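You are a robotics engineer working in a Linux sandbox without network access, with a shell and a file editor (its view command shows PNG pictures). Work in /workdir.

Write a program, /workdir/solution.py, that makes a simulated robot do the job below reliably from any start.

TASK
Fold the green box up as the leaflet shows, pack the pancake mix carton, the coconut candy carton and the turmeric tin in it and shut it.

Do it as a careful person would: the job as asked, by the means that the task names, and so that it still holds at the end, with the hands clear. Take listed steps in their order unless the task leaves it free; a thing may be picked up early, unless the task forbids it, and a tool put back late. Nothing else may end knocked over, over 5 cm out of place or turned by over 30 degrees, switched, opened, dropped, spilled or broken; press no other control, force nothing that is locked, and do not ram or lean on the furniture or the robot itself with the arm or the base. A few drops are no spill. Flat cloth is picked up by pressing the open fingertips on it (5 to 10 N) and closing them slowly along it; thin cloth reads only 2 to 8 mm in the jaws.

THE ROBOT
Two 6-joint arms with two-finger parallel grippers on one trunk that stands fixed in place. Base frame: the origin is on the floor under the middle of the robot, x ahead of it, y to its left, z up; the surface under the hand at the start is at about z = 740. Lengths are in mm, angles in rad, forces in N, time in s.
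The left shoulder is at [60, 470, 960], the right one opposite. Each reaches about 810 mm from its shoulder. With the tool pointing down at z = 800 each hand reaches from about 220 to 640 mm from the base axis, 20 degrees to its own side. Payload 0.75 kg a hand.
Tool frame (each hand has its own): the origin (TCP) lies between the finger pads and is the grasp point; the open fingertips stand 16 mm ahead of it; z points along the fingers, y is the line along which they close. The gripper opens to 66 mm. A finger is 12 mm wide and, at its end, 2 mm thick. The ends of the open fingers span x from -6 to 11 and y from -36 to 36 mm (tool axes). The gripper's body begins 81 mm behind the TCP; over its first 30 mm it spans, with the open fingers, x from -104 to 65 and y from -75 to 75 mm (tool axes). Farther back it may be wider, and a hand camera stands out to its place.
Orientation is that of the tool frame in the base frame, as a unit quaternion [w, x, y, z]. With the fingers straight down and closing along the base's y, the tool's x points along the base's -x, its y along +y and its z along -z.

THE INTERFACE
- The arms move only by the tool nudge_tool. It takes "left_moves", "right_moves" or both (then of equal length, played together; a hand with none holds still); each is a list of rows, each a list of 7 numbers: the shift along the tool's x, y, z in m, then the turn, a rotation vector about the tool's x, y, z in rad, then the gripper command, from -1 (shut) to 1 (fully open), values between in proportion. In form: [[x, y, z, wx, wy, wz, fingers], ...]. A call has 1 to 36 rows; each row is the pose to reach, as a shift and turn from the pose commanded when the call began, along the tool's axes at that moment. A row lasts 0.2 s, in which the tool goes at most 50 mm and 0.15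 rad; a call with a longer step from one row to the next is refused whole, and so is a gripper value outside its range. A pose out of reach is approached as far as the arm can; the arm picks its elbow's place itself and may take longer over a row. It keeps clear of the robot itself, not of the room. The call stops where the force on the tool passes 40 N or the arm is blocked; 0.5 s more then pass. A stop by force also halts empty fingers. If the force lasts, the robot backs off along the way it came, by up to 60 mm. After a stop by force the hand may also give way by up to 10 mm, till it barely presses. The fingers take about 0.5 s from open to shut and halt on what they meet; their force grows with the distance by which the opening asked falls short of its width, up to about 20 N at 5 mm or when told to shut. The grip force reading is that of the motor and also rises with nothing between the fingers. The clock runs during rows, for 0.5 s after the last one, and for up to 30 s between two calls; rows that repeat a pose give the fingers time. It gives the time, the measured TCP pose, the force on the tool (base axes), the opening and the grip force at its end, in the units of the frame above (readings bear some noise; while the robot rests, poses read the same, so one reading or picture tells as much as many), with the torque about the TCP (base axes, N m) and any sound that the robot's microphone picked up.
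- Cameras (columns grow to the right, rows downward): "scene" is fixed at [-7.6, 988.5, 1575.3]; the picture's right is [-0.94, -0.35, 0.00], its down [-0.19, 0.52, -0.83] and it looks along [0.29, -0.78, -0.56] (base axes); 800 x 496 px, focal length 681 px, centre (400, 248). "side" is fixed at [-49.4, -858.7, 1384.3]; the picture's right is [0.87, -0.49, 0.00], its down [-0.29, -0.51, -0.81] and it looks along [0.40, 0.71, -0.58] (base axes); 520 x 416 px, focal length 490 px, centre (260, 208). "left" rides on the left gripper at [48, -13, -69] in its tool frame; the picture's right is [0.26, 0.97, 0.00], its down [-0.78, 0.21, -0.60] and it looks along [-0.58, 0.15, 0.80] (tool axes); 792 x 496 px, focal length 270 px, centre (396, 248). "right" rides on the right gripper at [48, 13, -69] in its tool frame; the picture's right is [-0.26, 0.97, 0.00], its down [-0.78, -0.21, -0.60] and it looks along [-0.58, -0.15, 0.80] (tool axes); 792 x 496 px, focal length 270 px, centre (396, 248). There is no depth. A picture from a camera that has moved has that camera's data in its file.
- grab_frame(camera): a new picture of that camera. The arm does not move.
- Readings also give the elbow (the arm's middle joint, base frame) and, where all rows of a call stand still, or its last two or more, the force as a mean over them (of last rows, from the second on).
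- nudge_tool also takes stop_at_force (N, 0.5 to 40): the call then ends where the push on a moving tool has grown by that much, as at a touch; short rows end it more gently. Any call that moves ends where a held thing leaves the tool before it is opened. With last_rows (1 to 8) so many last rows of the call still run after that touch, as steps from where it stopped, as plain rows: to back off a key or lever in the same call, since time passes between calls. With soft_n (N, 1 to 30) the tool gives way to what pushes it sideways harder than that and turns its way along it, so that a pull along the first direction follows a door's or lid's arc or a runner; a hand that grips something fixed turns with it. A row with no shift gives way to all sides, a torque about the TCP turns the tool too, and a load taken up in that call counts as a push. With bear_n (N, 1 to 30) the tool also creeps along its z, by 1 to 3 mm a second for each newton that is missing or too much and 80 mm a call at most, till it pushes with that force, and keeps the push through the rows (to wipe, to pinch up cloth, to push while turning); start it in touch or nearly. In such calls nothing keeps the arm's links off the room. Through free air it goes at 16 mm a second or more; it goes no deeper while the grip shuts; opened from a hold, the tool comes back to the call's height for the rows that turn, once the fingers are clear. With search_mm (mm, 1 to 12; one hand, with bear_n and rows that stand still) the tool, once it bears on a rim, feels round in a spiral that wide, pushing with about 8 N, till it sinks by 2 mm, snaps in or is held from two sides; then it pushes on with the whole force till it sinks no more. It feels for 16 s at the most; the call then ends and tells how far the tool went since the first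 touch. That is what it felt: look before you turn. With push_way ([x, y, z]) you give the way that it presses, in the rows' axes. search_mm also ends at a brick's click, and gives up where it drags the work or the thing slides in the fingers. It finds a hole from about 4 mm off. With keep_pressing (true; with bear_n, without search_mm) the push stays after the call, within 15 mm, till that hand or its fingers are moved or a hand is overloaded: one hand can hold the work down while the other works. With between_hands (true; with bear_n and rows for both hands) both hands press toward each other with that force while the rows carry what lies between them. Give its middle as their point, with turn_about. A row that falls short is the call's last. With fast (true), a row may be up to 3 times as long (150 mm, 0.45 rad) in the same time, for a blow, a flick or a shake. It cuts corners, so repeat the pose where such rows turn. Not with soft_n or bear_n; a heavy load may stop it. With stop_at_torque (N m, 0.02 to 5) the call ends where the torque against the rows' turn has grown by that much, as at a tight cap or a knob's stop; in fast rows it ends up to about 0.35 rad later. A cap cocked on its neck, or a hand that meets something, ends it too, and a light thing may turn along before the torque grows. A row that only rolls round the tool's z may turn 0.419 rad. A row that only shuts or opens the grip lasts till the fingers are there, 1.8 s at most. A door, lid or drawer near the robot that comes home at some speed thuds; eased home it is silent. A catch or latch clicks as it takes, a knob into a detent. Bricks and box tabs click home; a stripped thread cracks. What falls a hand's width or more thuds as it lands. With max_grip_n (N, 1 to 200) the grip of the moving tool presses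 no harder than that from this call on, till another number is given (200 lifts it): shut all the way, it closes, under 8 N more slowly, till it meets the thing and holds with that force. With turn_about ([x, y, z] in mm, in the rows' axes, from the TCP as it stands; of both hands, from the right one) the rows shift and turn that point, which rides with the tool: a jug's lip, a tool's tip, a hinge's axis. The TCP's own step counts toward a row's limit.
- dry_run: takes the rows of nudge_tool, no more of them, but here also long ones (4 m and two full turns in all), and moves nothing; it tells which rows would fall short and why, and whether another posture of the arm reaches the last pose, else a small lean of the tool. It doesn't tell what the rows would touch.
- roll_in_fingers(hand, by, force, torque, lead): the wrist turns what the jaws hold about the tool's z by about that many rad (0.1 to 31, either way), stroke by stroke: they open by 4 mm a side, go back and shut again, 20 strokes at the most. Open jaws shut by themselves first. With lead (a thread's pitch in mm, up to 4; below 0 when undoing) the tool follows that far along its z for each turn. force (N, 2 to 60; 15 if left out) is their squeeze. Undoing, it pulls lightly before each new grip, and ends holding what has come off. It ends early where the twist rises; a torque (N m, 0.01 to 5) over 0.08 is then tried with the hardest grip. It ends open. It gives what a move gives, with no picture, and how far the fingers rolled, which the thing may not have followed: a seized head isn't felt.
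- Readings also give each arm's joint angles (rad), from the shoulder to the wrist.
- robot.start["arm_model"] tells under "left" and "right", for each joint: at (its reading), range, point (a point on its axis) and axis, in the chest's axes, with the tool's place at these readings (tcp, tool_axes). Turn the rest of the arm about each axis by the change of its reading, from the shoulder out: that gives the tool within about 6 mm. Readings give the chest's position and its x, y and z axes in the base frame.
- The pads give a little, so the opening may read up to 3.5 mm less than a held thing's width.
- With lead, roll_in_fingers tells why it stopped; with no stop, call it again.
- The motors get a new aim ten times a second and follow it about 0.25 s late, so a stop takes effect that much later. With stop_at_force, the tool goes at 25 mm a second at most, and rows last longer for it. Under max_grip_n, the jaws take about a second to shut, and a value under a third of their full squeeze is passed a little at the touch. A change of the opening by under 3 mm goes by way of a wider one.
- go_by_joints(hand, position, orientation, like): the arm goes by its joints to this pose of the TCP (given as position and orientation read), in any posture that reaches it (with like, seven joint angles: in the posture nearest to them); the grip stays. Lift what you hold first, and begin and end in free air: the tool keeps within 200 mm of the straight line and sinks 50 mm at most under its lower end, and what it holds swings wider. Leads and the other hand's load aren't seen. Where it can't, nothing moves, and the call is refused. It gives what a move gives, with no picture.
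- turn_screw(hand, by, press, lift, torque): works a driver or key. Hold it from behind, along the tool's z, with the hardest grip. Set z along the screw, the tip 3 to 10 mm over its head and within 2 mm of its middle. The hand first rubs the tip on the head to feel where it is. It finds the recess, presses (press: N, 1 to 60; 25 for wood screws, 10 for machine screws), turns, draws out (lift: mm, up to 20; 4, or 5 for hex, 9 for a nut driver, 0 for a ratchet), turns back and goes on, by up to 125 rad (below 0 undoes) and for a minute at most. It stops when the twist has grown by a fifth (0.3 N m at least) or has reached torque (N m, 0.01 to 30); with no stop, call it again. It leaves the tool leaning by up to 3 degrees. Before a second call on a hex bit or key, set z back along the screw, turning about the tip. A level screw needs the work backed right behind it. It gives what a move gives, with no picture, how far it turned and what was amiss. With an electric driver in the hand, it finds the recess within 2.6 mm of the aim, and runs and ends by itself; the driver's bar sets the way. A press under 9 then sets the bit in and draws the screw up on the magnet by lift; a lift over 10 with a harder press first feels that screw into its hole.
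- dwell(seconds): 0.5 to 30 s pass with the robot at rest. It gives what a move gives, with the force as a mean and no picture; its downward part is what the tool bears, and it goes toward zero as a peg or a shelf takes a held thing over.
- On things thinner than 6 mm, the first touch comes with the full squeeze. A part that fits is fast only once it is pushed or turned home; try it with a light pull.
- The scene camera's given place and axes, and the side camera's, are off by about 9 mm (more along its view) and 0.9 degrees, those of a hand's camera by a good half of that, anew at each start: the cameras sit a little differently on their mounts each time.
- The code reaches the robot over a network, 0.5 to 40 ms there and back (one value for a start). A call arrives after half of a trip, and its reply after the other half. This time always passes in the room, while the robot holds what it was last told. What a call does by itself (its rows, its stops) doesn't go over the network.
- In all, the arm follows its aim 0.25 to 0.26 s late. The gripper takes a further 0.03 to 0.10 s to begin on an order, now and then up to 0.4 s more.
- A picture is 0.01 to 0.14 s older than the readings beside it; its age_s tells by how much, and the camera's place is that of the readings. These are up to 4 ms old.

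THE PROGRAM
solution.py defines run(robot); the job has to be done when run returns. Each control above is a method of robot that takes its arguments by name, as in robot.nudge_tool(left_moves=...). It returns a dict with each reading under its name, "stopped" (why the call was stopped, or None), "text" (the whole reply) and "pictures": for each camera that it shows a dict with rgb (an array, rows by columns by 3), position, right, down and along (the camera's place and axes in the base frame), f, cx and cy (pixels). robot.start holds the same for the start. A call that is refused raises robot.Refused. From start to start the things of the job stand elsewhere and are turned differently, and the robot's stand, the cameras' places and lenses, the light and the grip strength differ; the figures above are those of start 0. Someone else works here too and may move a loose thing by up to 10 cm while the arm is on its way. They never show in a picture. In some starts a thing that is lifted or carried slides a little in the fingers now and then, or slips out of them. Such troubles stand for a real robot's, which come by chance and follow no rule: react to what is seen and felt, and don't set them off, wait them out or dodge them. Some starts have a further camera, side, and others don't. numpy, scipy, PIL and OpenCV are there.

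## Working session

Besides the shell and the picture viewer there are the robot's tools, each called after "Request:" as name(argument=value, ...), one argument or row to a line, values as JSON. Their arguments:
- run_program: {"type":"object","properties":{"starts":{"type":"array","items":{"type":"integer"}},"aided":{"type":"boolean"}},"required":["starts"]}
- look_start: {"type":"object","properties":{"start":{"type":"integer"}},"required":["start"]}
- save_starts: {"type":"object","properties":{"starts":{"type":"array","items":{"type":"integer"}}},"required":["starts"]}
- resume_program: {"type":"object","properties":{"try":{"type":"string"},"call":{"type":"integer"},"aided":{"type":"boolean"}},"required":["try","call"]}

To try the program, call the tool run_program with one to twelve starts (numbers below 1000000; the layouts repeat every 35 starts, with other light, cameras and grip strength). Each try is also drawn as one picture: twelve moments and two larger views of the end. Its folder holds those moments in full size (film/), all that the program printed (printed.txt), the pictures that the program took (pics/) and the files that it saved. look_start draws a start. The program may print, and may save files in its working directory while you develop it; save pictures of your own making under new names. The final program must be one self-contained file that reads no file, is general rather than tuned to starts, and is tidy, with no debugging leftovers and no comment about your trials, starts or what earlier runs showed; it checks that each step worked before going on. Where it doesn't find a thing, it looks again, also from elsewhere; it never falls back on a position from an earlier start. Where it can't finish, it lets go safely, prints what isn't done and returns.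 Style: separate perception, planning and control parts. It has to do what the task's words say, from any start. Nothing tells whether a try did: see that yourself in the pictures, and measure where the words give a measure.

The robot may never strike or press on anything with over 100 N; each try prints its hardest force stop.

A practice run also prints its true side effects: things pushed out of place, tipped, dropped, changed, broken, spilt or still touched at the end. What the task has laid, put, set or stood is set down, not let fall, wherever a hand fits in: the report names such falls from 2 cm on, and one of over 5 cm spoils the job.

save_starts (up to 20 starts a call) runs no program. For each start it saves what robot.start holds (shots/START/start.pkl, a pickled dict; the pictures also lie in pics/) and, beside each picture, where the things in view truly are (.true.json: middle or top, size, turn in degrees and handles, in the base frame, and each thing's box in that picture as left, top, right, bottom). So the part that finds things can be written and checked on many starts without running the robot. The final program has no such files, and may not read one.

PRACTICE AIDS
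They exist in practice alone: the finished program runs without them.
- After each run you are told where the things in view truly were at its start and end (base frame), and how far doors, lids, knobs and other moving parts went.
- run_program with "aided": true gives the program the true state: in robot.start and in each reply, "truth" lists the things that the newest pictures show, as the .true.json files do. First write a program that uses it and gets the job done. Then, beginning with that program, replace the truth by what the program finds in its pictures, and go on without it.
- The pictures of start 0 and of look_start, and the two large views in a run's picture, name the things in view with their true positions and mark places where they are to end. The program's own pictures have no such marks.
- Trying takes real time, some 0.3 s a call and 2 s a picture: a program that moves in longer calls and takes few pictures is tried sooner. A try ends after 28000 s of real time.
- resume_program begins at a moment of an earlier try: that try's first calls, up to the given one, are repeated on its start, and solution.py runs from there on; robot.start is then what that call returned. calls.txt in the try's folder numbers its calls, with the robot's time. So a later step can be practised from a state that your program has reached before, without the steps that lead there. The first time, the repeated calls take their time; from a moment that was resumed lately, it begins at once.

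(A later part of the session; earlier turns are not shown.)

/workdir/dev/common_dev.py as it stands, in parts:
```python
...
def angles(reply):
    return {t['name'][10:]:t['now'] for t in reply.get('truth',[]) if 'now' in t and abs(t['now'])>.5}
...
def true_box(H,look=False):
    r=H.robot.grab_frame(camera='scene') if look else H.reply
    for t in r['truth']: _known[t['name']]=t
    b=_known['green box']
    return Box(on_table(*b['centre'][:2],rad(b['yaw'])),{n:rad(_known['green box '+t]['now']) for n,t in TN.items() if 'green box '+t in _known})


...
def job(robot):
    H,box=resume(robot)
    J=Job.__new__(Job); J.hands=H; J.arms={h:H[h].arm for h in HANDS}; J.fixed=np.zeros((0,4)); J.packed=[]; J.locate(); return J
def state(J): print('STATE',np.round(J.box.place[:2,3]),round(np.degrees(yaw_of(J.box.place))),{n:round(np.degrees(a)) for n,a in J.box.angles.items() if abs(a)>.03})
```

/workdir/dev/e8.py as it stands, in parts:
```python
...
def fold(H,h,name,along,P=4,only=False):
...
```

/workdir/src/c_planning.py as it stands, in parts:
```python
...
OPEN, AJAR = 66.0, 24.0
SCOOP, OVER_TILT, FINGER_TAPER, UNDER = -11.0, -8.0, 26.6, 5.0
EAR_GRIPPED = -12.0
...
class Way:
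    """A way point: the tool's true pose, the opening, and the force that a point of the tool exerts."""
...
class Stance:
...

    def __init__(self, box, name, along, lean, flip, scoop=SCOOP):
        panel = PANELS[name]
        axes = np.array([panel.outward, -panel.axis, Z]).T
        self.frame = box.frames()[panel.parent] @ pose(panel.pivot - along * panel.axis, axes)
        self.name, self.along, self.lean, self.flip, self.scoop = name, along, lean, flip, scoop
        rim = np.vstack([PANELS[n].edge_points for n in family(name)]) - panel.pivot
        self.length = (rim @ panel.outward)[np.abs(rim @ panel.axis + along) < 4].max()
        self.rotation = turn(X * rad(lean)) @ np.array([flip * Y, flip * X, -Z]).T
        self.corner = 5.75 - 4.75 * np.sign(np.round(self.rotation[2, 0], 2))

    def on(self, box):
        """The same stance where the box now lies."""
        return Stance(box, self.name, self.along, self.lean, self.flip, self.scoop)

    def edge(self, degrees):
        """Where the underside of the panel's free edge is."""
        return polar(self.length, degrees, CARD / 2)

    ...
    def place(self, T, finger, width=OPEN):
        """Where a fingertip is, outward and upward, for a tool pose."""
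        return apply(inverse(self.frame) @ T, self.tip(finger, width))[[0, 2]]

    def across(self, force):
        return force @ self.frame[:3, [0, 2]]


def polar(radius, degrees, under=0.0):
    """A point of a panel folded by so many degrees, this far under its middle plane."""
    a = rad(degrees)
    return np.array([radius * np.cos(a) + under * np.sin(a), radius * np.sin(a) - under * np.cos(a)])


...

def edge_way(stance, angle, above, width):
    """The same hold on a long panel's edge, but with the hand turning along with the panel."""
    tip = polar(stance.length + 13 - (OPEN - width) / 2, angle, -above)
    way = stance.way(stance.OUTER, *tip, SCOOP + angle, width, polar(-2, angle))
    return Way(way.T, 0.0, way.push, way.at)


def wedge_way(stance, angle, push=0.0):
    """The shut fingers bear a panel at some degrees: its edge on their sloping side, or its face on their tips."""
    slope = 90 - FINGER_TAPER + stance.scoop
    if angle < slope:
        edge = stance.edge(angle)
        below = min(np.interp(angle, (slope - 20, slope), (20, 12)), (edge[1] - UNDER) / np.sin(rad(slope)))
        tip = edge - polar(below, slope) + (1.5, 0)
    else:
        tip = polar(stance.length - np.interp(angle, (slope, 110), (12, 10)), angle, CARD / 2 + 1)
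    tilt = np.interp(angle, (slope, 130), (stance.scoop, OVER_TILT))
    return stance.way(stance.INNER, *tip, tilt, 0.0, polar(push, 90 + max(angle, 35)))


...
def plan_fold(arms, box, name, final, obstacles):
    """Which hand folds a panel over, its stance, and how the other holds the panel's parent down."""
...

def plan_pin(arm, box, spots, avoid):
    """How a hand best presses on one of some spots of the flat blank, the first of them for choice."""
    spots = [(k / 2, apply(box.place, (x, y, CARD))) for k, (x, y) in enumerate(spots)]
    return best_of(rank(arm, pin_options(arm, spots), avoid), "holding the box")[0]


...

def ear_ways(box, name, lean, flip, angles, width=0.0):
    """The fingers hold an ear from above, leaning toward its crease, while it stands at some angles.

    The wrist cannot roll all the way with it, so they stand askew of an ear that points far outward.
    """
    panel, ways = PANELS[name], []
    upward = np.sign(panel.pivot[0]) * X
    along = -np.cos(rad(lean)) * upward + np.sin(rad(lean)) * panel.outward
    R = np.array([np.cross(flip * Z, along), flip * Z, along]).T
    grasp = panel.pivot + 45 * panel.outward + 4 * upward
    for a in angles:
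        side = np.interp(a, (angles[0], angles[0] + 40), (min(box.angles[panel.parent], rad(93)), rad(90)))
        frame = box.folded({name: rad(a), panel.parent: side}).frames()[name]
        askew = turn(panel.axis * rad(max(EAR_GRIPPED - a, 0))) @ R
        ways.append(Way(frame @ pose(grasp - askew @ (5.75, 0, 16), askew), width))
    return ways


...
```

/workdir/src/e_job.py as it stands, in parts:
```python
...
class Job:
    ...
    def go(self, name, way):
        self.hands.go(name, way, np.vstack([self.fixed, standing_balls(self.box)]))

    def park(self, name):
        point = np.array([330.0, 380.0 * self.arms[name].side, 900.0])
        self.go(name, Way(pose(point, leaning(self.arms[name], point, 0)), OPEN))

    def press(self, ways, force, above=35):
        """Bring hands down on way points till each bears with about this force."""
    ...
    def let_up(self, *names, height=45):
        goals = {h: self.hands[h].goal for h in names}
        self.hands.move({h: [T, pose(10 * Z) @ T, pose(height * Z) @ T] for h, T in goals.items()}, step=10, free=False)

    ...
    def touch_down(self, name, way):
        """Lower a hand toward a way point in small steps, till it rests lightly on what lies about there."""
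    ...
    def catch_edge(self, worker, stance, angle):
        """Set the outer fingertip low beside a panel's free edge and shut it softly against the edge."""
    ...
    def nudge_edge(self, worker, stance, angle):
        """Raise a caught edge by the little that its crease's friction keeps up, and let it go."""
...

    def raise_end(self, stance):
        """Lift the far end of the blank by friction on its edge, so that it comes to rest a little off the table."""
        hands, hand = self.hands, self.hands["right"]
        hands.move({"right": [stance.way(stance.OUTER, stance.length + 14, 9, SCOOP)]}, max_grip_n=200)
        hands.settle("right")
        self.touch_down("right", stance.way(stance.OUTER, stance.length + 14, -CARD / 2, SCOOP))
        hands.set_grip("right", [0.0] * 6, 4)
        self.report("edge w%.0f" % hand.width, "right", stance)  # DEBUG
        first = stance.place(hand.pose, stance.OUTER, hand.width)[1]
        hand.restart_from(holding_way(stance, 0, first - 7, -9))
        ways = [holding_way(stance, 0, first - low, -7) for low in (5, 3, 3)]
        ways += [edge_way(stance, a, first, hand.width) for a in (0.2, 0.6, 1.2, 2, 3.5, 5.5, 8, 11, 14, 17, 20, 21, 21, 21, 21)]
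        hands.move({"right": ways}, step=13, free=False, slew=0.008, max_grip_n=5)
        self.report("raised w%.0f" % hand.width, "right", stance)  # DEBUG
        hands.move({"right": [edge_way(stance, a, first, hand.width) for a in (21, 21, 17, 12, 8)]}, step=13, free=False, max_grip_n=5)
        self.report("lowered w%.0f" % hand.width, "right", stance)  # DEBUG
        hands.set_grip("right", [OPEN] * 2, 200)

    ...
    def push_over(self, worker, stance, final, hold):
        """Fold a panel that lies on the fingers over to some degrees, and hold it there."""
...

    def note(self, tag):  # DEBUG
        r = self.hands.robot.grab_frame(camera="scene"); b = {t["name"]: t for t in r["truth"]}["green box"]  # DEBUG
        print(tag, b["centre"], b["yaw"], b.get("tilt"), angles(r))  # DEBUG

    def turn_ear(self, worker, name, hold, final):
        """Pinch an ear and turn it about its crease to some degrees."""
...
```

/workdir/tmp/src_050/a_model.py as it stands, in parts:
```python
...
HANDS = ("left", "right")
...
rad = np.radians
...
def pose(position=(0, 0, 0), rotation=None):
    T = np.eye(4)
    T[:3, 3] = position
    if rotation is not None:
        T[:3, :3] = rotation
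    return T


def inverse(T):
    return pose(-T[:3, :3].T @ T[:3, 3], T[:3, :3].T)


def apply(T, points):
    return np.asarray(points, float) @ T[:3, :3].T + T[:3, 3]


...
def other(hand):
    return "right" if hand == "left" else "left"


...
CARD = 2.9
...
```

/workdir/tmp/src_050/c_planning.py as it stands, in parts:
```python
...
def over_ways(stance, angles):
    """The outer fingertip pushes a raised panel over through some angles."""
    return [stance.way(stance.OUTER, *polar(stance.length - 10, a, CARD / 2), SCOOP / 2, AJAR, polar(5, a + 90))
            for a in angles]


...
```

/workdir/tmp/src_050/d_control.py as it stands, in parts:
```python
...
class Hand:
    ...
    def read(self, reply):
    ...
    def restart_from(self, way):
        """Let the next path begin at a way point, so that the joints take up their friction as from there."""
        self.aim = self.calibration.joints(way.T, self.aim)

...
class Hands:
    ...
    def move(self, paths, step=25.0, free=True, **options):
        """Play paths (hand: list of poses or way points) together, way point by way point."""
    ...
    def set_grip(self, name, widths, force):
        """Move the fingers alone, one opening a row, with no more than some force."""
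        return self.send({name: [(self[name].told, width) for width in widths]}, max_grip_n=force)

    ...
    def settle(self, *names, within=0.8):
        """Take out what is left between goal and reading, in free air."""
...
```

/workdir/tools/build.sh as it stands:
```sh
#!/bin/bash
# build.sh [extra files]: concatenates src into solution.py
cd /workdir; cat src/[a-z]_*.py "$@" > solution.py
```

Request:
resume_program(
  try="runs/051_start12",
  call=52,
  aided=true,
)

```text
start 12: the program crashed; ended at 213 s after 72 calls; force stops 0; side effects: kit box lid is still touched; picture: runs/056_start12/film.png
truly, at the start (base frame, mm): green box middle [459.0, 78.0, 741.0], turned -175.0 degrees; pancake mix carton middle [408.0, -432.0, 752.0], turned -172.0 degrees; green box inside top [459.0, 76.0, 743.0], turned -175.0 degrees; coconut candy carton middle [631.0, 349.0, 750.0], turned -27.0 degrees; turmeric tin middle [300.0, 374.0, 751.0], turned -114.0 degrees; green box right back ear middle [353.0, -55.0, 741.0], turned to 0.0 degrees (shut 90.0, open 0.0); green box right lid wing middle [374.0, -176.0, 741.0], turned to 0.0 degrees (shut 90.0, open 0.0); green box back wall middle [470.0, -45.0, 741.0], turned to -0.0 degrees (shut 90.0, open 0.0); green box right front ear middle [330.0, 189.0, 741.0], turned to -0.0 degrees (shut 90.0, open 0.0); green box right side middle [341.0, 67.0, 741.0], turned to 0.0 degrees (shut 90.0, open 0.0); green box lid middle [481.0, -162.0, 741.0], turned to 0.0 degrees (shut 90.0, open 0.0); green box inner wall middle [441.0, 260.0, 741.0], turned to -0.0 degrees (shut 90.0, open 0.0); green box wall top middle [444.0, 230.0, 741.0], turned to -0.0 degrees (shut 90.0, open 0.0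); green box front wall middle [447.0, 201.0, 741.0], turned to -0.0 degrees (shut 90.0, open 0.0); green box lid flap middle [492.0, -275.0, 741.0], turned to 0.0 degrees (shut 90.0, open 0.0); green box left back ear middle [588.0, -33.0, 741.0], turned to 0.0 degrees (shut 90.0, open 0.0)
truly, at the end (base frame, mm): green box middle [406.0, 74.0, 743.0], turned -172.0 degrees; pancake mix carton middle [411.0, -440.0, 752.0], turned -177.0 degrees; green box inside top [407.0, 72.0, 744.0], turned -172.0 degrees; coconut candy carton middle [631.0, 349.0, 750.0], turned -27.0 degrees; turmeric tin middle [300.0, 374.0, 751.0], turned -114.0 degrees; green box lid middle [438.0, -165.0, 741.0], turned to 2.4 degrees (shut 90.0, open 0.0); green box right side middle [289.0, 58.0, 743.0], turned to 0.0 degrees (shut 90.0, open 0.0); green box back wall middle [423.0, -48.0, 743.0], turned to -3.0 degrees (shut 90.0, open 0.0); green box right back ear middle [306.0, -63.0, 744.0], turned to 0.0 degrees (shut 90.0, open 0.0); green box left lid wing middle [546.0, -155.0, 742.0], turned to 0.1 degrees (shut 90.0, open 0.0); green box right lid wing middle [332.0, -183.0, 742.0], turned to 0.1 degrees (shut 90.0, open 0.0); green box left back ear middle [540.0, -32.0, 744.0], turned to 0.0 degrees (shut 90.0, open 0.0); green box lid flap middle [453.0, -278.0, 742.0], turned to 0.0 degrees (shut 90.0, open 0.0); green box right front ear middle [273.0, 180.0, 742.0], turned to 0.2 degrees (shut 90.0, open 0.0); green box left side middle [524.0, 89.0, 743.0], turned to 0.0 degrees (shut 90.0, open 0.0); green box front wall middle [390.0, 196.0, 742.0], turned to 0.2 degrees (shut 90.0, open 0.0)
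truly, parts that move: green box right back ear turns from 90 (shut) to 0 (open) degrees: 0 at the start, 0 to 0 on the way, 0 at the end; green box right lid wing turns from 90 (shut) to 0 (open) degrees: 0 at the start, 0 to 0.1 on the way, 0.1 at the end; green box back wall turns from 90 (shut) to 0 (open) degrees: -0 at the start, -3.6 to -0 on the way, -3 at the end; green box right front ear turns from 90 (shut) to 0 (open) degrees: -0 at the start, -0 to 0.2 on the way, 0.2 at the end; green box right side turns from 90 (shut) to 0 (open) degrees: 0 at the start, 0 to 0 on the way, 0 at the end; green box lid turns from 90 (shut) to 0 (open) degrees: 0 at the start, 0 to 48.4 on the way, 2.4 at the end; green box inner wall turns from 90 (shut) to 0 (open) degrees: -0 at the start, -0 to -0 on the way, -0 at the end; green box wall top turns from 90 (shut) to 0 (open) degrees: -0 at the start, -0 to 0.4 on the way, 0.4 at the end
 1.5 0.2;  down 0.2 0.7 0.4;  down -1.0 0.2 2.0;  down -2.2 0.3 4.8;  down -3.4 0.1 7.8;under tip [229.2  -1.2] r,u 228.7 -15.2 F [21. 16.] ang 3.5 [-1.  2.]
up tip [153.  158.1] r,u 219.8 -9.4 F [ 1. -2.] ang 48.4 [-1.  2.]
STATE [406.  73.] -172 {'lid': 16}
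  plan the far side 7.2
== far side left 0 -20 -1 7 pin [-90.  -0.   1.] [ 0.09  0.64 -0.77]
  plan holding the box 0.1
press {'right': (array([-0.2, -0.8, 10.1]), 4.0)}
rocked [406.0, 73.0, 747.0] -172.0 1 {'lid': 4.3, 'back wall': -3.6}
under [406.0, 73.0, 743.0] -172.0 1 {'lid': 2.9, 'back wall': -3.5}
let go [406.0, 73.0, 743.0] -172.0 0 {'lid': 6.3, 'back wall': -2.4}
press {'right': (array([-2.1, -5.3, 19.7]), 12.0)}
pinned tip [43.6  7.4] r,u 43.6 7.4 F [ 3. -2.] ang 0.0 [0. 1.]
over tip [40.1 15.2] r,u 40.1 15.2 F [ 3. -3.] ang 0.0 [0. 1.]
over tip [24.2 29.6] r,u 24.2 29.6 F [ 4. -1.] ang 0.0 [0. 1.]
over tip [-3.4 39.2] r,u -3.4 39.2 F [ 1. -1.] ang 0.0 [0. 1.]
over tip [-36.   26.4] r,u -36.0 26.4 F [-3.  0.] ang 0.0 [0. 1.]
down tip [-33.3  15.9] r,u -33.3 15.9 F [-3.  1.] ang 0.0 [0. 1.]
held tip [-32.5  15.7] r,u -32.5 15.7 F [-2.  1.] ang 0.0 [0. 1.]
done tip [21.1 83.5] r,u 21.1 83.5 F [-0. -2.] ang 0.0 [0. 1.]
STATE [406.  74.] -172 {'lid': 7}
  plan the near side 6.1
== near side right 40 -20 -1 -4 pin [-90.   0.   1.] [-0.13 -0.63 -0.77]
  plan holding the box 6.3
press {'left': (array([-1.3,  1.1,  6.2]), 4.8)}
rocked [406.0, 74.0, 743.0] -172.0 1 {'lid': 2.4, 'back wall': -3.0}
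stopped: a pose was out of reach [array([-1. ,  1.4,  7.1]), array([0.2, 1.1, 1.5])]
Traceback (most recent call last):
  File "solution.py", line 1706, in run
    J.fold_over(n,a,5); state(J)
    ~~~~~~~~~~~^^^^^^^
  File "solution.py", line 1396, in fold_over
    hands.move({worker: beside[1:]}, step=15)
    ~~~~~~~~~~^^^^^^^^^^^^^^^^^^^^^^^^^^^^^^^
  File "solution.py", line 1036, in move
    return self.play(rows, free, **options)
           ~~~~~~~~~^^^^^^^^^^^^^^^^^^^^^^^
  File "solution.py", line 1076, in play
    reply = self.send(orders, **options)
  File "solution.py", line 1656, in _saving_send
    return _save(self,_send(self,*a,**k))
                      ~~~~~^^^^^^^^^^^^^
  File "solution.py", line 1116, in send
    raise Stopped(why)
<run_path>.Stopped: a pose was out of reach
```

```bash
cd /workdir && cut -c1-400 runs/056_start12/printed.txt | head -20; cat runs/056_start12/calls.txt | cut -c1-160 | tail -75
```

```text
resumed at 78.40_382.5_-40.2.pkl off 0.40
STATE [407.  72.] -174 {}
  plan lifting the lid 0.0
  plan holding the box 1.5
press {'left': (array([-3.5,  7.5, 18.2]), 12.0)}
  down 3.8 2.5 0.9;  down 2.6 1.1 0.4;  down 1.4 0.8 0.5;  down 0.2 -0.0 6.1;  down -1.0 -0.0 9.6;edge w25 tip [228.6  -1.6] r,u 228.6 -2.3 F [7. 6.] ang 0.2 [0. 4.]
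raised w25 tip [214.6  78.8] r,u 228.6 0.7 F [ 8. -1.] ang 20.0 [-0.  3.]
lowered w26 tip [226.3  30.7] r,u 228.3 0.5 F [9. 1.] ang 7.6 [-0.  3.]
STATE [407.  72.] -173 {'lid': 4}
  down 3.8 3.4 1.0;  down 2.6 3.0 0.6;  down 1.4 1.5 0.2;  down 0.2 0.7 0.4;  down -1.0 0.2 2.0;  down -2.2 0.3 4.8;  down -3.4 0.1 7.8;under tip [229.2  -1.2] r,u 228.7 -15.2 F [21. 16.] ang 3.5 [-1.  2.]
up tip [153.  158.1] r,u 219.8 -9.4 F [ 1. -2.] ang 48.4 [-1.  2.]
STATE [406.  73.] -172 {'lid': 16}
  plan the far side 7.2
== far side left 0 -20 -1 7 pin [-90.  -0.   1.] [ 0.09  0.64 -0.77]
  plan holding the box 0.1
press {'right': (array([-0.2, -0.8, 10.1]), 4.0)}
rocked [406.0, 73.0, 747.0] -172.0 1 {'lid': 4.3, 'back wall': -3.6}
under [406.0, 73.0, 743.0] -172.0 1 {'lid': 2.9, 'back wall': -3.5}
let go [406.0, 73.0, 743.0] -172.0 0 {'lid': 6.3, 'back wall': -2.4}
press {'right': (array([-2.1, -5.3, 19.7]), 12.0)}
50 75.6 s nudge_tool
51 76.5 s nudge_tool
52 78.4 s nudge_tool
53 78.5 s grab_frame
54 80.5 s nudge_tool
55 82.6 s nudge_tool
56 86.2 s nudge_tool
57 87.3 s nudge_tool
58 88.7 s nudge_tool
59 89.4 s nudge_tool
60 90.1 s nudge_tool
61 90.9 s nudge_tool
62 91.6 s nudge_tool
63 92.8 s nudge_tool
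64 93.5 s nudge_tool
65 94.2 s nudge_tool
66 95.0 s nudge_tool
67 95.7 s nudge_tool
68 96.5 s nudge_tool
69 103.0 s nudge_tool
70 107.2 s nudge_tool
71 109.3 s nudge_tool
72 111.1 s nudge_tool
73 111.1 s grab_frame
74 114.5 s nudge_tool
75 116.0 s nudge_tool
76 116.8 s nudge_tool
77 117.5 s nudge_tool
78 118.3 s nudge_tool
79 119.0 s nudge_tool
80 119.7 s nudge_tool
81 120.5 s nudge_tool
82 121.2 s nudge_tool
83 123.2 s nudge_tool
84 127.1 s nudge_tool
85 129.7 s dwell
86 133.2 s nudge_tool
87 135.2 s nudge_tool
88 135.2 s grab_frame
89 138.7 s nudge_tool
90 146.1 s nudge_tool
91 148.8 s nudge_tool
92 150.9 s nudge_tool
93 152.2 s nudge_tool
94 153.0 s nudge_tool
95 153.7 s nudge_tool
96 153.7 s grab_frame
97 155.1 s nudge_tool
98 155.8 s nudge_tool
99 156.6 s nudge_tool
100 157.3 s nudge_tool
101 158.5 s nudge_tool
102 158.5 s grab_frame
103 161.1 s nudge_tool
104 161.1 s grab_frame
105 165.8 s nudge_tool
106 167.2 s nudge_tool
107 168.6 s nudge_tool
108 169.7 s nudge_tool
109 171.4 s nudge_tool
110 173.2 s nudge_tool
111 174.9 s nudge_tool
112 177.1 s nudge_tool
113 182.6 s dwell
114 185.3 s nudge_tool
115 187.3 s nudge_tool
116 187.3 s grab_frame
117 194.8 s nudge_tool
118 202.6 s nudge_tool
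119 203.8 s nudge_tool
120 207.5 s nudge_tool
121 209.9 s nudge_tool
122 211.2 s nudge_tool
123 211.2 s grab_frame
124 212.6 s nudge_tool
```

View /workdir/runs/056_start12/film.png

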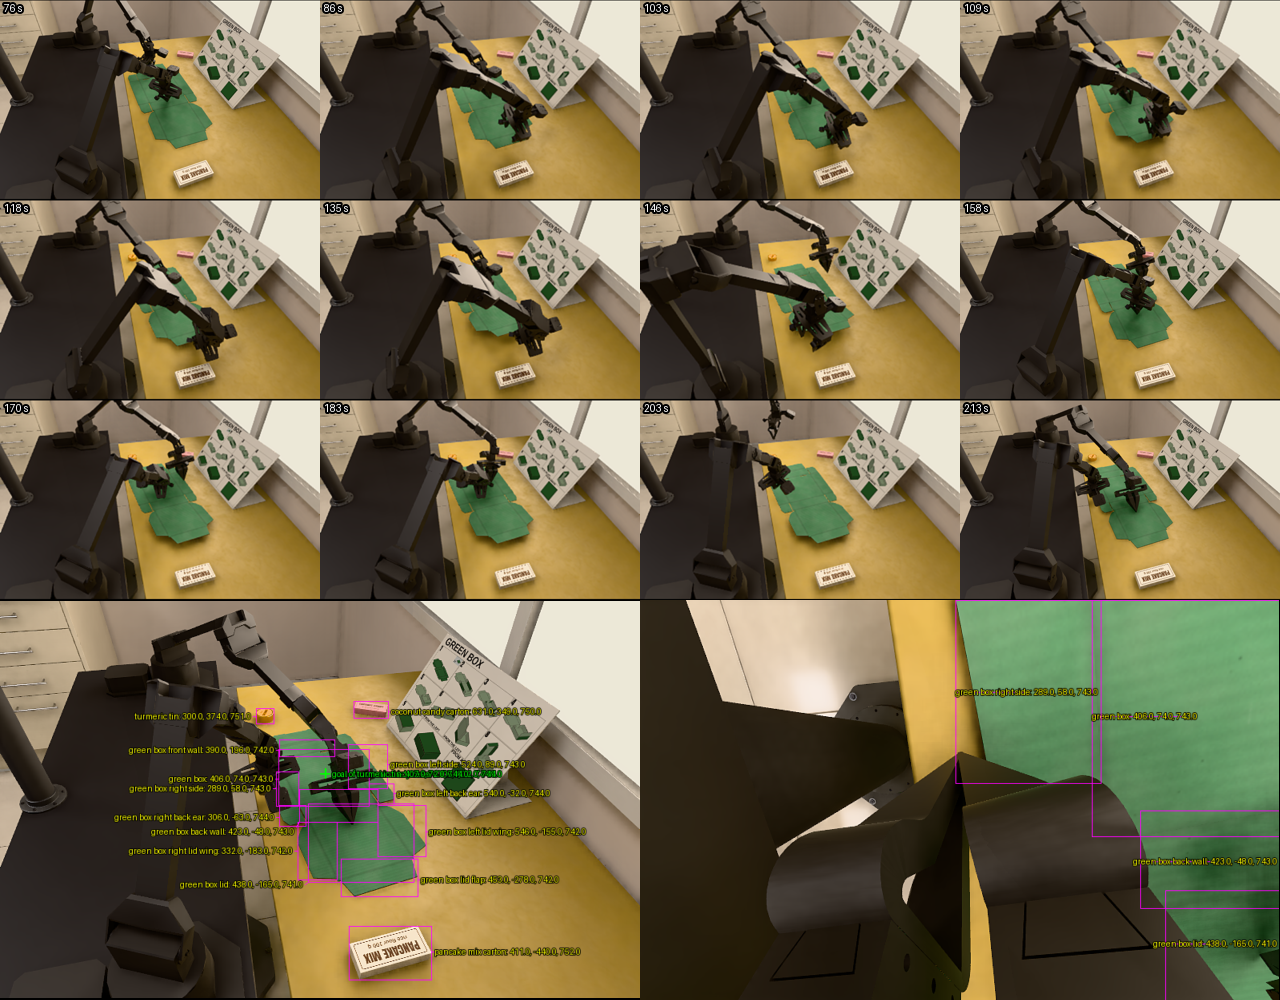

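```bash
cd /workdir
diff tmp/src_050/c_planning.py src/c_planning.py | grep -v '^>' | head -80; sed -n '/def push_over/,/def turn_ear/p' tmp/src_050/e_job.py
```

```text
7c7
< SCOOP = -11.0
---
9,10c9,10
< LID_LIFTED, LID_HELD = 75.0, 150.0
< PLATFORM_X, PLATFORM_Z = 180.0, 820.0
---
33c33
<     def __init__(self, box, name, along, lean, flip):
---
37c37
<         self.name, self.along, self.lean, self.flip = name, along, lean, flip
---
45c45
<         return Stance(box, self.name, self.along, self.lean, self.flip)
---
77a78,79
110c112
< def room_gap(balls):
---
112,114c114,117
<     body = balls[2 * len(FINGER_BALLS):]
<     outside = np.hypot(np.maximum(balls[:, 0] - PLATFORM_X, 0), np.maximum(balls[:, 2] - PLATFORM_Z, 0))
<     return min((body[:, 2] - body[:, 3]).min() - TABLE_Z, (outside - balls[:, 3]).min() - 15)
---
128c131
<     return cost, np.array(balls)
---
148d150
<             cost += tightness(min(room_gap(b) for b in balls), 12)
170c172
<         return min(gap(balls, obstacles), room_gap(balls) + 10, (balls[:, 2] - balls[:, 3]).min() - TABLE_Z - 12)
---
221c223
<     return card_balls(box, [n for n, T in box.frames().items() if T[2, 2] < 0.95 and n not in without])
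---
230,233c232,258
< def over_ways(stance, angles):
<     """The outer fingertip pushes a raised panel over through some angles."""
<     return [stance.way(stance.OUTER, *polar(stance.length - 10, a, CARD / 2), SCOOP / 2, AJAR, polar(5, a + 90))
<             for a in angles]
---
237,239c262,265
<     """Which hand folds a panel over, its stance and tilt, and how the other holds the panel's parent down."""
<     standing = standing_balls(box, family(name))
<     moving = np.vstack([card_balls(box.folded({name: rad(a)}), family(name)) for a in np.linspace(45, final, 4)])
---
243,250c269,274
<         for along, lean, flip in product((-78, -40, 0, 40, 78), range(-40, 41, 10), (1, -1)):
<             if abs(along) > 40 and "side" not in name:
<                 continue
<             stance = Stance(box, name, along, lean, flip)
<             ways = [stance.way(stance.OUTER, stance.length + 8, up, SCOOP) for up in (-CARD / 2, 60)]
<             ways += over_ways(stance, (90, final))
<             options.append(((lean / 18) ** 2 + abs(along) / 150, ways, stance))
<         for cost, stance, swept in rank(arms[worker], options, [(standing, 8, 0), (obstacles, 15, 0)], 8):
---
258a283,296
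419a458,463
422,423c466
<     avoid = [(lid, 20, 0), (standing_balls(box, family("back")), 5, 0), (obstacles, 15, 0)]
<     return *stances, best_of(rank(arms["left"], pin_options(arms["left"], spots), avoid), "holding the box")[0]
---
    def push_over(self, worker, stance, final, hold):
        """Fold a raised panel over to some degrees, and hold it there."""
        hands, hand, finger = self.hands, self.hands[worker], stance.OUTER
        radius = stance.length - 10

        def tip():
            return stance.place(hand.pose, finger, hand.width)

        hand.grip = hand.width
        over = min(final, 132)
        ways = over_ways(stance, np.linspace(max(self.angle(stance.name), 72) + 8, over, 6))
        hands.move({worker: ways}, step=6, free=False, max_grip_n=200)
        self.report("over", worker, stance)  # DEBUG
        aim, goal = polar(radius, over, CARD / 2), polar(radius, final, CARD / 2)
        aim += (aim - tip()).clip(-5, 5) * (1, 0)
        for _ in range(8 * (final > over)):
            miss = tip()[1] - goal[1]
            if miss < 1:
                break
            aim += np.clip(min(0.7 * miss + 1.5, (30 - np.linalg.norm(hand.force)) / 2), 0, 10) * np.array([-0.45, -1])
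            hands.move({worker: [stance.way(finger, *aim, SCOOP / 2, AJAR, (-3, -5))] * 6}, step=3, free=False)
            self.report("down", worker, stance)  # DEBUG
        hands.dwell(hold)
        self.report("held", worker, stance)  # DEBUG
        ways = [stance.way(finger, *polar(radius - 3, a, 6), SCOOP / 2, AJAR) for a in np.linspace(final - 15, 0.6 * final, 3)]
        out = polar(stance.length, 0.6 * final - 8)[0] + 10
        ways += [stance.way(finger, out, up, SCOOP / 2, AJAR) for up in (radius, stance.length + 25)]
        hands.move({worker: ways}, step=12, free=False)
        self.report("done", worker, stance)  # DEBUG

    def fold_over(self, name, final, hold):
        """Crease a panel so far over that it springs back to about upright."""
        worker, stance, pin = plan_fold(self.arms, self.box, name, final, self.fixed)
        print("==", name, worker, stance.along, stance.lean, stance.flip, "pin", np.round(apply(inverse(stance.frame) @ pin.T, pin.at)), np.round(pin.T[:3, 2], 2))  # DEBUG
        self.park(other(worker))
        self.go(worker, stance.way(stance.OUTER, stance.length + 8, stance.length + 10, SCOOP))
        self.press({other(worker): pin}, 22)
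        self.push_over(worker, self.get_behind(worker, stance), final, hold)
        self.let_up(other(worker))
        self.locate()

    def turn_ear(self, worker, name, hold, final):
```

```bash
cd /workdir && cp -r src tmp/src_056 && python3 - <<'EOF'
old=open('tmp/src_050/c_planning.py').read()
s=open('src/c_planning.py').read()
def cut(t,a,b): return t[t.index(a):t.index(b)]
s=s.replace(cut(s,'def wedge_way(','def plan_pin('),cut(old,'def over_ways(','def ear_ways('))
s=s.replace('SCOOP, OVER_TILT, FINGER_TAPER, UNDER = -11.0, -8.0, 26.6, 5.0','SCOOP = -11.0')
s=s.replace('lean, flip, scoop=SCOOP):','lean, flip):').replace('self.lean, self.flip, self.scoop = name, along, lean, flip, scoop','self.lean, self.flip = name, along, lean, flip').replace('self.flip, self.scoop)','self.flip)')
s=s.replace(cut(s,'def edge_way(','def over_ways('),'''def edge_way(stance, angle, radius, above, width):
    """The same hold on a panel's edge, but with the hand turning along with the panel."""
    way = stance.way(stance.OUTER, *polar(radius, angle, -above), SCOOP + angle, width, polar(-2, angle))
    return Way(way.T, 0.0, way.push, way.at)


''')
open('src/c_planning.py','w').write(s)
old=open('tmp/src_050/e_job.py').read()
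s=open('src/e_job.py').read()
s=s.replace(cut(s,'    def push_over(','    def note('),cut(old,'    def push_over(','    def turn_ear('))
s=s.replace(cut(s,'    def raise_end(','    def push_over('),'')
open('src/e_job.py','w').write(s)
EOF
cat > dev/e22.py <<'EOF'
def corot(J,worker,stance,gap,extra,tops,lower=True):
    hands,hand=J.hands,J.hands[worker]
    angle=J.angle(stance.name)
    hands.move({worker:[stance.way(1,stance.length+gap,9,SCOOP)]},max_grip_n=200)
    hands.settle(worker)
    J.touch_down(worker,stance.way(1,stance.length+gap,-CARD/2,SCOOP))
    hands.set_grip(worker,[0.0]*6,4)
    J.report("\nedge w%.0f"%hand.width,worker,stance)
    first=stance.place(hand.pose,1,hand.width)[1]; w=hand.width
    R=stance.length+gap-(OPEN-w)/2-extra
    hand.restart_from(edge_way(stance,0,R+extra,first-7,w))
    ways=[edge_way(stance,0,R,first-low,w) for low in (5,5,3,3,3)]
    a0=0
    for top in tops:
        ways+=[edge_way(stance,a,R,first,w) for a in np.linspace(a0,top,int((top-a0)/2)+1)[1:]]
        hands.move({worker:ways},step=13,free=False,slew=0.008,max_grip_n=5)
        J.report("  %d w%.0f"%(top,hand.width),worker,stance); ways=[]; a0=top
        if np.degrees(true_box(hands).angles[stance.name])<4: break
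    else:
        hands.move({worker:[edge_way(stance,a,R,first,w) for a in np.linspace(a0,a0*.3,4)]},step=13,free=False,max_grip_n=5)
        J.report("  low w%.0f"%hand.width,worker,stance)
    hands.set_grip(worker,[OPEN]*2,200)
    hands.move({worker:[stance.way(1,stance.length+12,25,SCOOP)]},step=12,free=False)
    J.locate(); print('  rest %.1f'%J.angle(stance.name))
def run(robot):
    J=job(robot); H=J.hands; state(J)
    M=os.environ.get('MOCK')
    if M: Job.locate=lambda s:None
    for name in ('far side','near side','far wing','near wing'):
        try:
            worker,stance,pin=plan_fold(J.arms,J.box,name,60,J.fixed)
            print("==",name,worker,stance.along,stance.lean,stance.flip,"pin",np.round(apply(inverse(stance.frame)@pin.T,pin.at)))
            J.park(other(worker))
            J.go(worker,stance.way(1,stance.length+8,40,SCOOP))
            J.press({other(worker):pin},22)
            for gap,extra in ((5,5),(5,8)):
                J.locate()
                corot(J,worker,stance.on(J.box),gap,extra,(10,18,26,36))
                if J.angle(name)>2.5: break
            J.let_up(*HANDS); J.locate()
        except Failed as e: print('FAIL',e); J.let_up(*HANDS)
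EOF
sed -i 's/^            print("  down %.1f.*$//' src/e_job.py
tools/build.sh dev/common_dev.py dev/e22.py && N=60 python3 tools/mock.py runs/051_start12 52 2>&1 | grep -v "^  [0-9r]" | tail -30
```

```text
press {'right': (array([-0.1, -1. , -1.8]), np.float64(45.2))}

edge w0 tip [ 24.8 -21.8] r,u 24.8 -21.8 F [ 0. -3.] ang 0.0 [0. 0.]

edge w0 tip [ 24.4 -21.8] r,u 24.4 -21.8 F [ 0. -3.] ang 0.0 [0. 0.]
  plan the near side 3.5
== near side right 0 -10 -1 pin [-75.  -0.   1.]
press {'left': (array([ 0.4, -0.2, -2.6]), np.float64(45.2))}

edge w0 tip [ 28.4 -23.3] r,u 28.4 -23.3 F [ 0. -2.] ang 0.0 [0. 0.]

edge w0 tip [ 27.8 -20.1] r,u 27.8 -20.1 F [ 0. -2.] ang 0.0 [0. 0.]
  plan the far wing 16.0
== far wing right 0 20 1 pin [-105.   15.    1.]
MOCK unreachable left
MOCK unreachable left
MOCK unreachable left
MOCK unreachable left
MOCK unreachable left
MOCK unreachable left
press {'left': (array([ 0.4, -0.2, -2.6]), np.float64(45.2))}

edge w0 tip [ 15.2 -15.9] r,u 15.2 -15.9 F [-0. -2.] ang 0.0 [0. 0.]

edge w0 tip [ 14.9 -15.8] r,u 14.9 -15.8 F [-0. -2.] ang 0.0 [0. 0.]
  plan the near wing 9.2
== near wing left -40 30 1 pin [-75.  -0.   1.]
FAIL the right hand has no free way to [ 418. -145.  797.]

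mock time 209 calls 202
```

```bash
cd /workdir && sed -i "s/for name in ('far side','near side','far wing','near wing'):/for name in ('far side','near side'):/" dev/e22.py && tools/build.sh dev/common_dev.py dev/e22.py
```

```text
(no output)
```

Request:
resume_program(
  try="runs/051_start12",
  call=52,
  aided=true,
)

```text
start 12: the program ran to its end; ended at 198 s after 83 calls; force stops 0; side effects: none; picture: runs/057_start12/film.png
truly, at the start (base frame, mm): green box middle [459.0, 78.0, 741.0], turned -175.0 degrees; pancake mix carton middle [408.0, -432.0, 752.0], turned -172.0 degrees; green box inside top [459.0, 76.0, 743.0], turned -175.0 degrees; coconut candy carton middle [631.0, 349.0, 750.0], turned -27.0 degrees; turmeric tin middle [300.0, 374.0, 751.0], turned -114.0 degrees; green box right back ear middle [353.0, -55.0, 741.0], turned to 0.0 degrees (shut 90.0, open 0.0); green box right lid wing middle [374.0, -176.0, 741.0], turned to 0.0 degrees (shut 90.0, open 0.0); green box back wall middle [470.0, -45.0, 741.0], turned to -0.0 degrees (shut 90.0, open 0.0); green box right front ear middle [330.0, 189.0, 741.0], turned to -0.0 degrees (shut 90.0, open 0.0); green box right side middle [341.0, 67.0, 741.0], turned to 0.0 degrees (shut 90.0, open 0.0); green box lid middle [481.0, -162.0, 741.0], turned to 0.0 degrees (shut 90.0, open 0.0); green box inner wall middle [441.0, 260.0, 741.0], turned to -0.0 degrees (shut 90.0, open 0.0); green box wall top middle [444.0, 230.0, 741.0], turned to -0.0 degrees (shut 90.0, open 0.0); green box front wall middle [447.0, 201.0, 741.0], turned to -0.0 degrees (shut 90.0, open 0.0); green box lid flap middle [492.0, -275.0, 741.0], turned to 0.0 degrees (shut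 90.0, open 0.0); green box left back ear middle [588.0, -33.0, 741.0], turned to 0.0 degrees (shut 90.0, open 0.0)
truly, at the end (base frame, mm): green box middle [407.0, 74.0, 742.0], turned -174.0 degrees; pancake mix carton middle [408.0, -432.0, 752.0], turned -172.0 degrees; green box inside top [408.0, 73.0, 743.0], turned -174.0 degrees; coconut candy carton middle [631.0, 349.0, 750.0], turned -27.0 degrees; turmeric tin middle [300.0, 374.0, 751.0], turned -114.0 degrees; green box right side middle [290.0, 61.0, 742.0], turned to 0.5 degrees (shut 90.0, open 0.0); green box front wall middle [394.0, 197.0, 742.0], turned to 0.3 degrees (shut 90.0, open 0.0); green box back wall middle [421.0, -48.0, 742.0], turned to -0.0 degrees (shut 90.0, open 0.0); green box left side middle [525.0, 88.0, 742.0], turned to 0.1 degrees (shut 90.0, open 0.0); green box right back ear middle [304.0, -61.0, 742.0], turned to 0.0 degrees (shut 90.0, open 0.0); green box right front ear middle [276.0, 183.0, 742.0], turned to 0.2 degrees (shut 90.0, open 0.0); green box wall top middle [390.0, 227.0, 742.0], turned to 0.3 degrees (shut 90.0, open 0.0); green box left front ear middle [511.0, 209.0, 742.0], turned to 0.2 degrees (shut 90.0, open 0.0); green box inner wall middle [387.0, 256.0, 742.0], turned to -0.0 degrees (shut 90.0, open 0.0); green box left back ear middle [539.0, -34.0, 742.0], turned to 0.0 degrees (shut 90.0, open 0.0); green box lid middle [435.0, -165.0, 741.0], turned to 0.0 degrees (shut 90.0, open 0.0)
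truly, parts that move: green box right back ear turns from 90 (shut) to 0 (open) degrees: 0 at the start, 0 to 0 on the way, 0 at the end; green box right lid wing turns from 90 (shut) to 0 (open) degrees: 0 at the start, 0 to 0 on the way, 0 at the end; green box back wall turns from 90 (shut) to 0 (open) degrees: -0 at the start, -0 to 0.1 on the way, -0 at the end; green box right front ear turns from 90 (shut) to 0 (open) degrees: -0 at the start, -0 to 0.2 on the way, 0.2 at the end; green box right side turns from 90 (shut) to 0 (open) degrees: 0 at the start, 0 to 4.9 on the way, 0.5 at the end; green box lid turns from 90 (shut) to 0 (open) degrees: 0 at the start, 0 to 0 on the way, 0 at the end; green box inner wall turns from 90 (shut) to 0 (open) degrees: -0 at the start, -0 to -0 on the way, -0 at the end; green box wall top turns from 90 (shut) to 0 (open) degrees: -0 at the start, -0 to 0.4 on the way, 0.3 at the end
resumed at 78.40_382.5_-40.2.pkl off 0.40
STATE [407.  72.] -174 {}
  plan the far side 7.2
== far side left 40 -20 -1 pin [-75.  -0.   1.]
press {'right': (array([ 2. ,  3.4, 21.5]), np.float64(19.5))}

edge w28 tip [53.8  2.9] r,u 53.9 2.1 F [8. 0.] ang 0.9 [-1.  2.]
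  10 w13 tip [28.  10.4] r,u 28.0 10.4 F [ 3. -1.] ang 0.0 [-4.  3.]
  rest 0.0

edge w52 tip [53.7  0.9] r,u 53.7 0.9 F [5. 2.] ang 0.0 [0. 0.]
  10 w30 tip [30.7  7.4] r,u 30.7 7.4 F [ 3. -2.] ang 0.0 [-2.  3.]
  rest 0.0
  plan the near side 3.4
== near side right 0 -10 -1 pin [-75.   0.   1.]
press {'left': (array([-0.7,  4.1, 20.6]), np.float64(17.2))}

edge w33 tip [49.8  1.6] r,u 49.8 1.6 F [8. 8.] ang 0.0 [-1. -1.]
  10 w29 tip [45.6  6. ] r,u 45.7 5.1 F [5. 1.] ang 1.2 [-1. -1.]
  rest 1.2

edge w34 tip [49.6  1.5] r,u 49.6 0.5 F [ 7. 16.] ang 1.1 [0. 0.]
  10 w31 tip [49.   4.6] r,u 49.2 0.4 F [12.  1.] ang 4.9 [-3. -2.]
  18 w16 tip [23.8 10.7] r,u 23.9 10.5 F [4. 0.] ang 0.5 [-3. -2.]
  rest 0.5
```

```bash
cd /workdir
cat > dev/e23.py <<'EOF'
def hw(S,a,up,inward,tilt):
    way=S.way(1,S.edge(a)[0]+5-inward,up,tilt,push=polar(-2,a)); return Way(way.T,0.0,way.push,way.at)
def trial(J,worker,S,tilt,grip,deep,extra):
    hands,hand=J.hands,J.hands[worker]
    ang=lambda:np.degrees(true_box(hands).angles[S.name])
    def st():
        b=true_box(hands); a=b.angles[S.name]; p=S.on(b).place(hand.pose,1,hand.width)
        return '[%.1f r%.1f u%.1f w%.0f F%.0f,%.0f]'%(np.degrees(a),p@(np.cos(a),np.sin(a)),p@(-np.sin(a),np.cos(a)),hand.width,*S.across(hand.force))
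    hands.move({worker:[S.way(1,S.length+9,9,SCOOP)]},max_grip_n=200); hands.settle(worker)
    for k in range(2):
        if ang()>0.8: break
        J.catch_edge(worker,S,0); J.nudge_edge(worker,S,0)
    out='t%d g%.1f d%d e%d: '%(tilt,grip,deep,extra)
    J.touch_down(worker,S.way(1,S.length+5,-CARD/2,tilt)); out+=st()
    T=hand.goal
    hands.move({worker:[Way(pose(-Z*deep*k)@T,g) for k,g in ((0.3,OPEN),(0.5,0),(0.7,0),(0.85,0),(1,0),(1,0),(1,0),(1,0))]},step=50,free=False,max_grip_n=grip); out+=st()
    first=S.place(hand.pose,1,hand.width)[1]-np.sin(rad(-tilt))*(OPEN-hand.width)/2
    hand.restart_from(hw(S,0,first-7,0,tilt))
    ways=[hw(S,0,first-low,extra,tilt) for low in (5,3,2)]
    up=first
    for k in range(6):
        up+=(4,4,2,2,2,2)[k]
        ways+=[hw(S,0,up-2,extra,tilt),hw(S,0,up,extra,tilt)]
        hands.move({worker:ways},step=4,free=False,slew=0.008,max_grip_n=grip); ways=[]
        out+=st()
        if ang()>10 or hand.width<6 or (k and ang()<1.5 and S.place(hand.pose,1,hand.width)[0]<44): break
    print(out)
    hands.set_grip(worker,[OPEN]*2,200)
    hands.move({worker:[S.way(1,S.length+12,18,SCOOP)]},step=12,free=False)
    if ang()>1.5:
        hands.move({worker:[S.way(1,S.length-8,18,SCOOP),S.way(1,S.length-8,0,SCOOP,push=(0,-5)),S.way(1,S.length-8,18,SCOOP)]},step=8,free=False)
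def run(robot):
    J=job(robot); H=J.hands; state(J)
    Job.report=lambda *a:None
    M=os.environ.get('MOCK')
    if M: Job.locate=lambda s:None
    for name in ('far side','near side'):
        try:
            worker,stance,pin=plan_fold(J.arms,J.box,name,60,J.fixed)
            print("==",name,worker,stance.along,stance.lean,stance.flip,"pin",np.round(apply(inverse(stance.frame)@pin.T,pin.at)))
            J.park(other(worker))
            J.go(worker,stance.way(1,stance.length+8,40,SCOOP))
            J.press({other(worker):pin},22)
            for p in ((-11,6,4,0),(-18,6,5,0),(-11,5,2,2),(-18,5,3,0),(-11,7,6,-2),(-24,6,6,0)):
                J.locate()
                trial(J,worker,stance.on(J.box),*p)
            J.let_up(*HANDS); J.locate()
        except Failed as e: print('FAIL',e); J.let_up(*HANDS)
EOF
tools/build.sh dev/common_dev.py dev/e23.py && N=60 python3 tools/mock.py runs/051_start12 52 2>&1 | cut -c1-150| tail -8
```

```text
t-11 g6.0 d4 e0: [0.0 r66.3 u-32.5 w66 F0,-2][0.0 r34.1 u-31.7 w0 F0,-2][0.0 r26.9 u-26.3 w0 F0,-2]
t-18 g6.0 d5 e0: [0.0 r63.1 u-32.8 w66 F0,-2][0.0 r29.6 u-24.1 w0 F0,-2][0.0 r28.5 u-19.4 w0 F0,-2]
t-11 g5.0 d2 e2: [0.0 r66.3 u-32.5 w66 F0,-2][0.0 r33.9 u-29.5 w0 F0,-2][0.0 r24.8 u-24.1 w0 F0,-2]
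t-18 g5.0 d3 e0: [0.0 r63.1 u-32.8 w66 F0,-2][0.0 r31.8 u-26.3 w0 F0,-2][0.0 r28.6 u-21.6 w0 F0,-2]
t-11 g7.0 d6 e-2: [0.0 r66.3 u-32.5 w66 F0,-2][0.0 r31.8 u-29.7 w0 F0,-2][0.0 r29.4 u-24.4 w0 F0,-2]
FAIL the right hand cannot reach [282.  55. 773.]

mock time 757 calls 861
```

Request:
resume_program(
  try="runs/051_start12",
  call=52,
  aided=true,
)

```text
start 12: the program ran to its end; ended at 274 s after 129 calls; force stops 2, the hardest at 40 N; side effects: none; picture: runs/058_start12/film.png
truly, at the start (base frame, mm): green box middle [459.0, 78.0, 741.0], turned -175.0 degrees; pancake mix carton middle [408.0, -432.0, 752.0], turned -172.0 degrees; green box inside top [459.0, 76.0, 743.0], turned -175.0 degrees; coconut candy carton middle [631.0, 349.0, 750.0], turned -27.0 degrees; turmeric tin middle [300.0, 374.0, 751.0], turned -114.0 degrees; green box right back ear middle [353.0, -55.0, 741.0], turned to 0.0 degrees (shut 90.0, open 0.0); green box right lid wing middle [374.0, -176.0, 741.0], turned to 0.0 degrees (shut 90.0, open 0.0); green box back wall middle [470.0, -45.0, 741.0], turned to -0.0 degrees (shut 90.0, open 0.0); green box right front ear middle [330.0, 189.0, 741.0], turned to -0.0 degrees (shut 90.0, open 0.0); green box right side middle [341.0, 67.0, 741.0], turned to 0.0 degrees (shut 90.0, open 0.0); green box lid middle [481.0, -162.0, 741.0], turned to 0.0 degrees (shut 90.0, open 0.0); green box inner wall middle [441.0, 260.0, 741.0], turned to -0.0 degrees (shut 90.0, open 0.0); green box wall top middle [444.0, 230.0, 741.0], turned to -0.0 degrees (shut 90.0, open 0.0); green box front wall middle [447.0, 201.0, 741.0], turned to -0.0 degrees (shut 90.0, open 0.0); green box lid flap middle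 [492.0, -275.0, 741.0], turned to 0.0 degrees (shut 90.0, open 0.0); green box left back ear middle [588.0, -33.0, 741.0], turned to 0.0 degrees (shut 90.0, open 0.0)
truly, at the end (base frame, mm): green box middle [411.0, 76.0, 742.0], turned -172.0 degrees; pancake mix carton middle [408.0, -432.0, 752.0], turned -172.0 degrees; green box inside top [411.0, 74.0, 743.0], turned -172.0 degrees; coconut candy carton middle [631.0, 349.0, 750.0], turned -27.0 degrees; turmeric tin middle [300.0, 374.0, 751.0], turned -114.0 degrees; green box right side middle [294.0, 59.0, 742.0], turned to 0.7 degrees (shut 90.0, open 0.0); green box front wall middle [394.0, 198.0, 742.0], turned to 0.1 degrees (shut 90.0, open 0.0); green box right back ear middle [311.0, -62.0, 742.0], turned to 0.0 degrees (shut 90.0, open 0.0); green box right front ear middle [277.0, 181.0, 742.0], turned to 0.2 degrees (shut 90.0, open 0.0); green box left side middle [528.0, 92.0, 742.0], turned to 0.3 degrees (shut 90.0, open 0.0); green box back wall middle [428.0, -47.0, 741.0], turned to -0.0 degrees (shut 90.0, open 0.0); green box wall top middle [390.0, 227.0, 742.0], turned to 0.2 degrees (shut 90.0, open 0.0); green box left front ear middle [511.0, 213.0, 742.0], turned to 0.2 degrees (shut 90.0, open 0.0); green box inner wall middle [386.0, 256.0, 742.0], turned to -0.0 degrees (shut 90.0, open 0.0); green box left back ear middle [545.0, -30.0, 742.0], turned to 0.0 degrees (shut 90.0, open 0.0); green box right lid wing middle [338.0, -182.0, 742.0], turned to 0.0 degrees (shut 90.0, open 0.0)
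truly, parts that move: green box right back ear turns from 90 (shut) to 0 (open) degrees: 0 at the start, 0 to 0 on the way, 0 at the end; green box right lid wing turns from 90 (shut) to 0 (open) degrees: 0 at the start, 0 to 0 on the way, 0 at the end; green box back wall turns from 90 (shut) to 0 (open) degrees: -0 at the start, -0 to 0.1 on the way, -0 at the end; green box right front ear turns from 90 (shut) to 0 (open) degrees: -0 at the start, -0 to 0.2 on the way, 0.2 at the end; green box right side turns from 90 (shut) to 0 (open) degrees: 0 at the start, 0 to 10.2 on the way, 0.7 at the end; green box lid turns from 90 (shut) to 0 (open) degrees: 0 at the start, -0.1 to 0 on the way, -0 at the end; green box inner wall turns from 90 (shut) to 0 (open) degrees: -0 at the start, -0 to -0 on the way, -0 at the end; green box wall top turns from 90 (shut) to 0 (open) degrees: -0 at the start, -0 to 0.4 on the way, 0.2 at the end
resumed at 78.40_382.5_-40.2.pkl off 0.40
STATE [407.  72.] -174 {}
  plan the far side 7.2
== far side left 40 -20 -1 pin [-75.  -0.   1.]
press {'right': (array([ 2. ,  3.4, 21.5]), np.float64(19.5))}
t-11 g6.0 d4 e0: [0.9 r58.3 u-0.1 w66 F-5,7][0.7 r53.1 u0.4 w35 F7,2][0.4 r40.2 u6.3 w26 F3,-1][0.4 r26.4 u12.4 w0 F1,-2]
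stopped: stopped in row 5 (right hand): the force on the tool passed its limit at 40 N (the readings are from after the stop); the commanded pose is now the measured one [array([-3.3,  1.3, -0.6]), array([-2. , -5.2,  4. ])]
FAIL stopped in row 5 (right hand): the force on the tool passed its limit at 40 N (the readings are from after the stop); the commanded pose is now the measured one
  plan the near side 3.4
== near side right 0 -10 -1 pin [-75.   0.   1.]
press {'left': (array([-1.6,  5.2, 23.6]), np.float64(18.2))}
t-11 g6.0 d4 e0: [1.2 r55.2 u0.4 w66 F3,11][1.5 r49.3 u0.3 w32 F12,14][3.6 r49.7 u0.2 w24 F6,-3][8.1 r49.4 u0.5 w19 F7,-5][9.1 r49.5 u0.7 w15 F5,-3][10.2 r49.8 u0.6 w15 F6,-5]
stopped: stopped in row 4 (left hand): the force on the tool passed its limit at 40 N (the readings are from after the stop); the commanded pose is now the measured one [array([-1.2,  1.4,  4.2]), array([-2.1, -2.6, -0.4])]
FAIL stopped in row 4 (left hand): the force on the tool passed its limit at 40 N (the readings are from after the stop); the commanded pose is now the measured one
```

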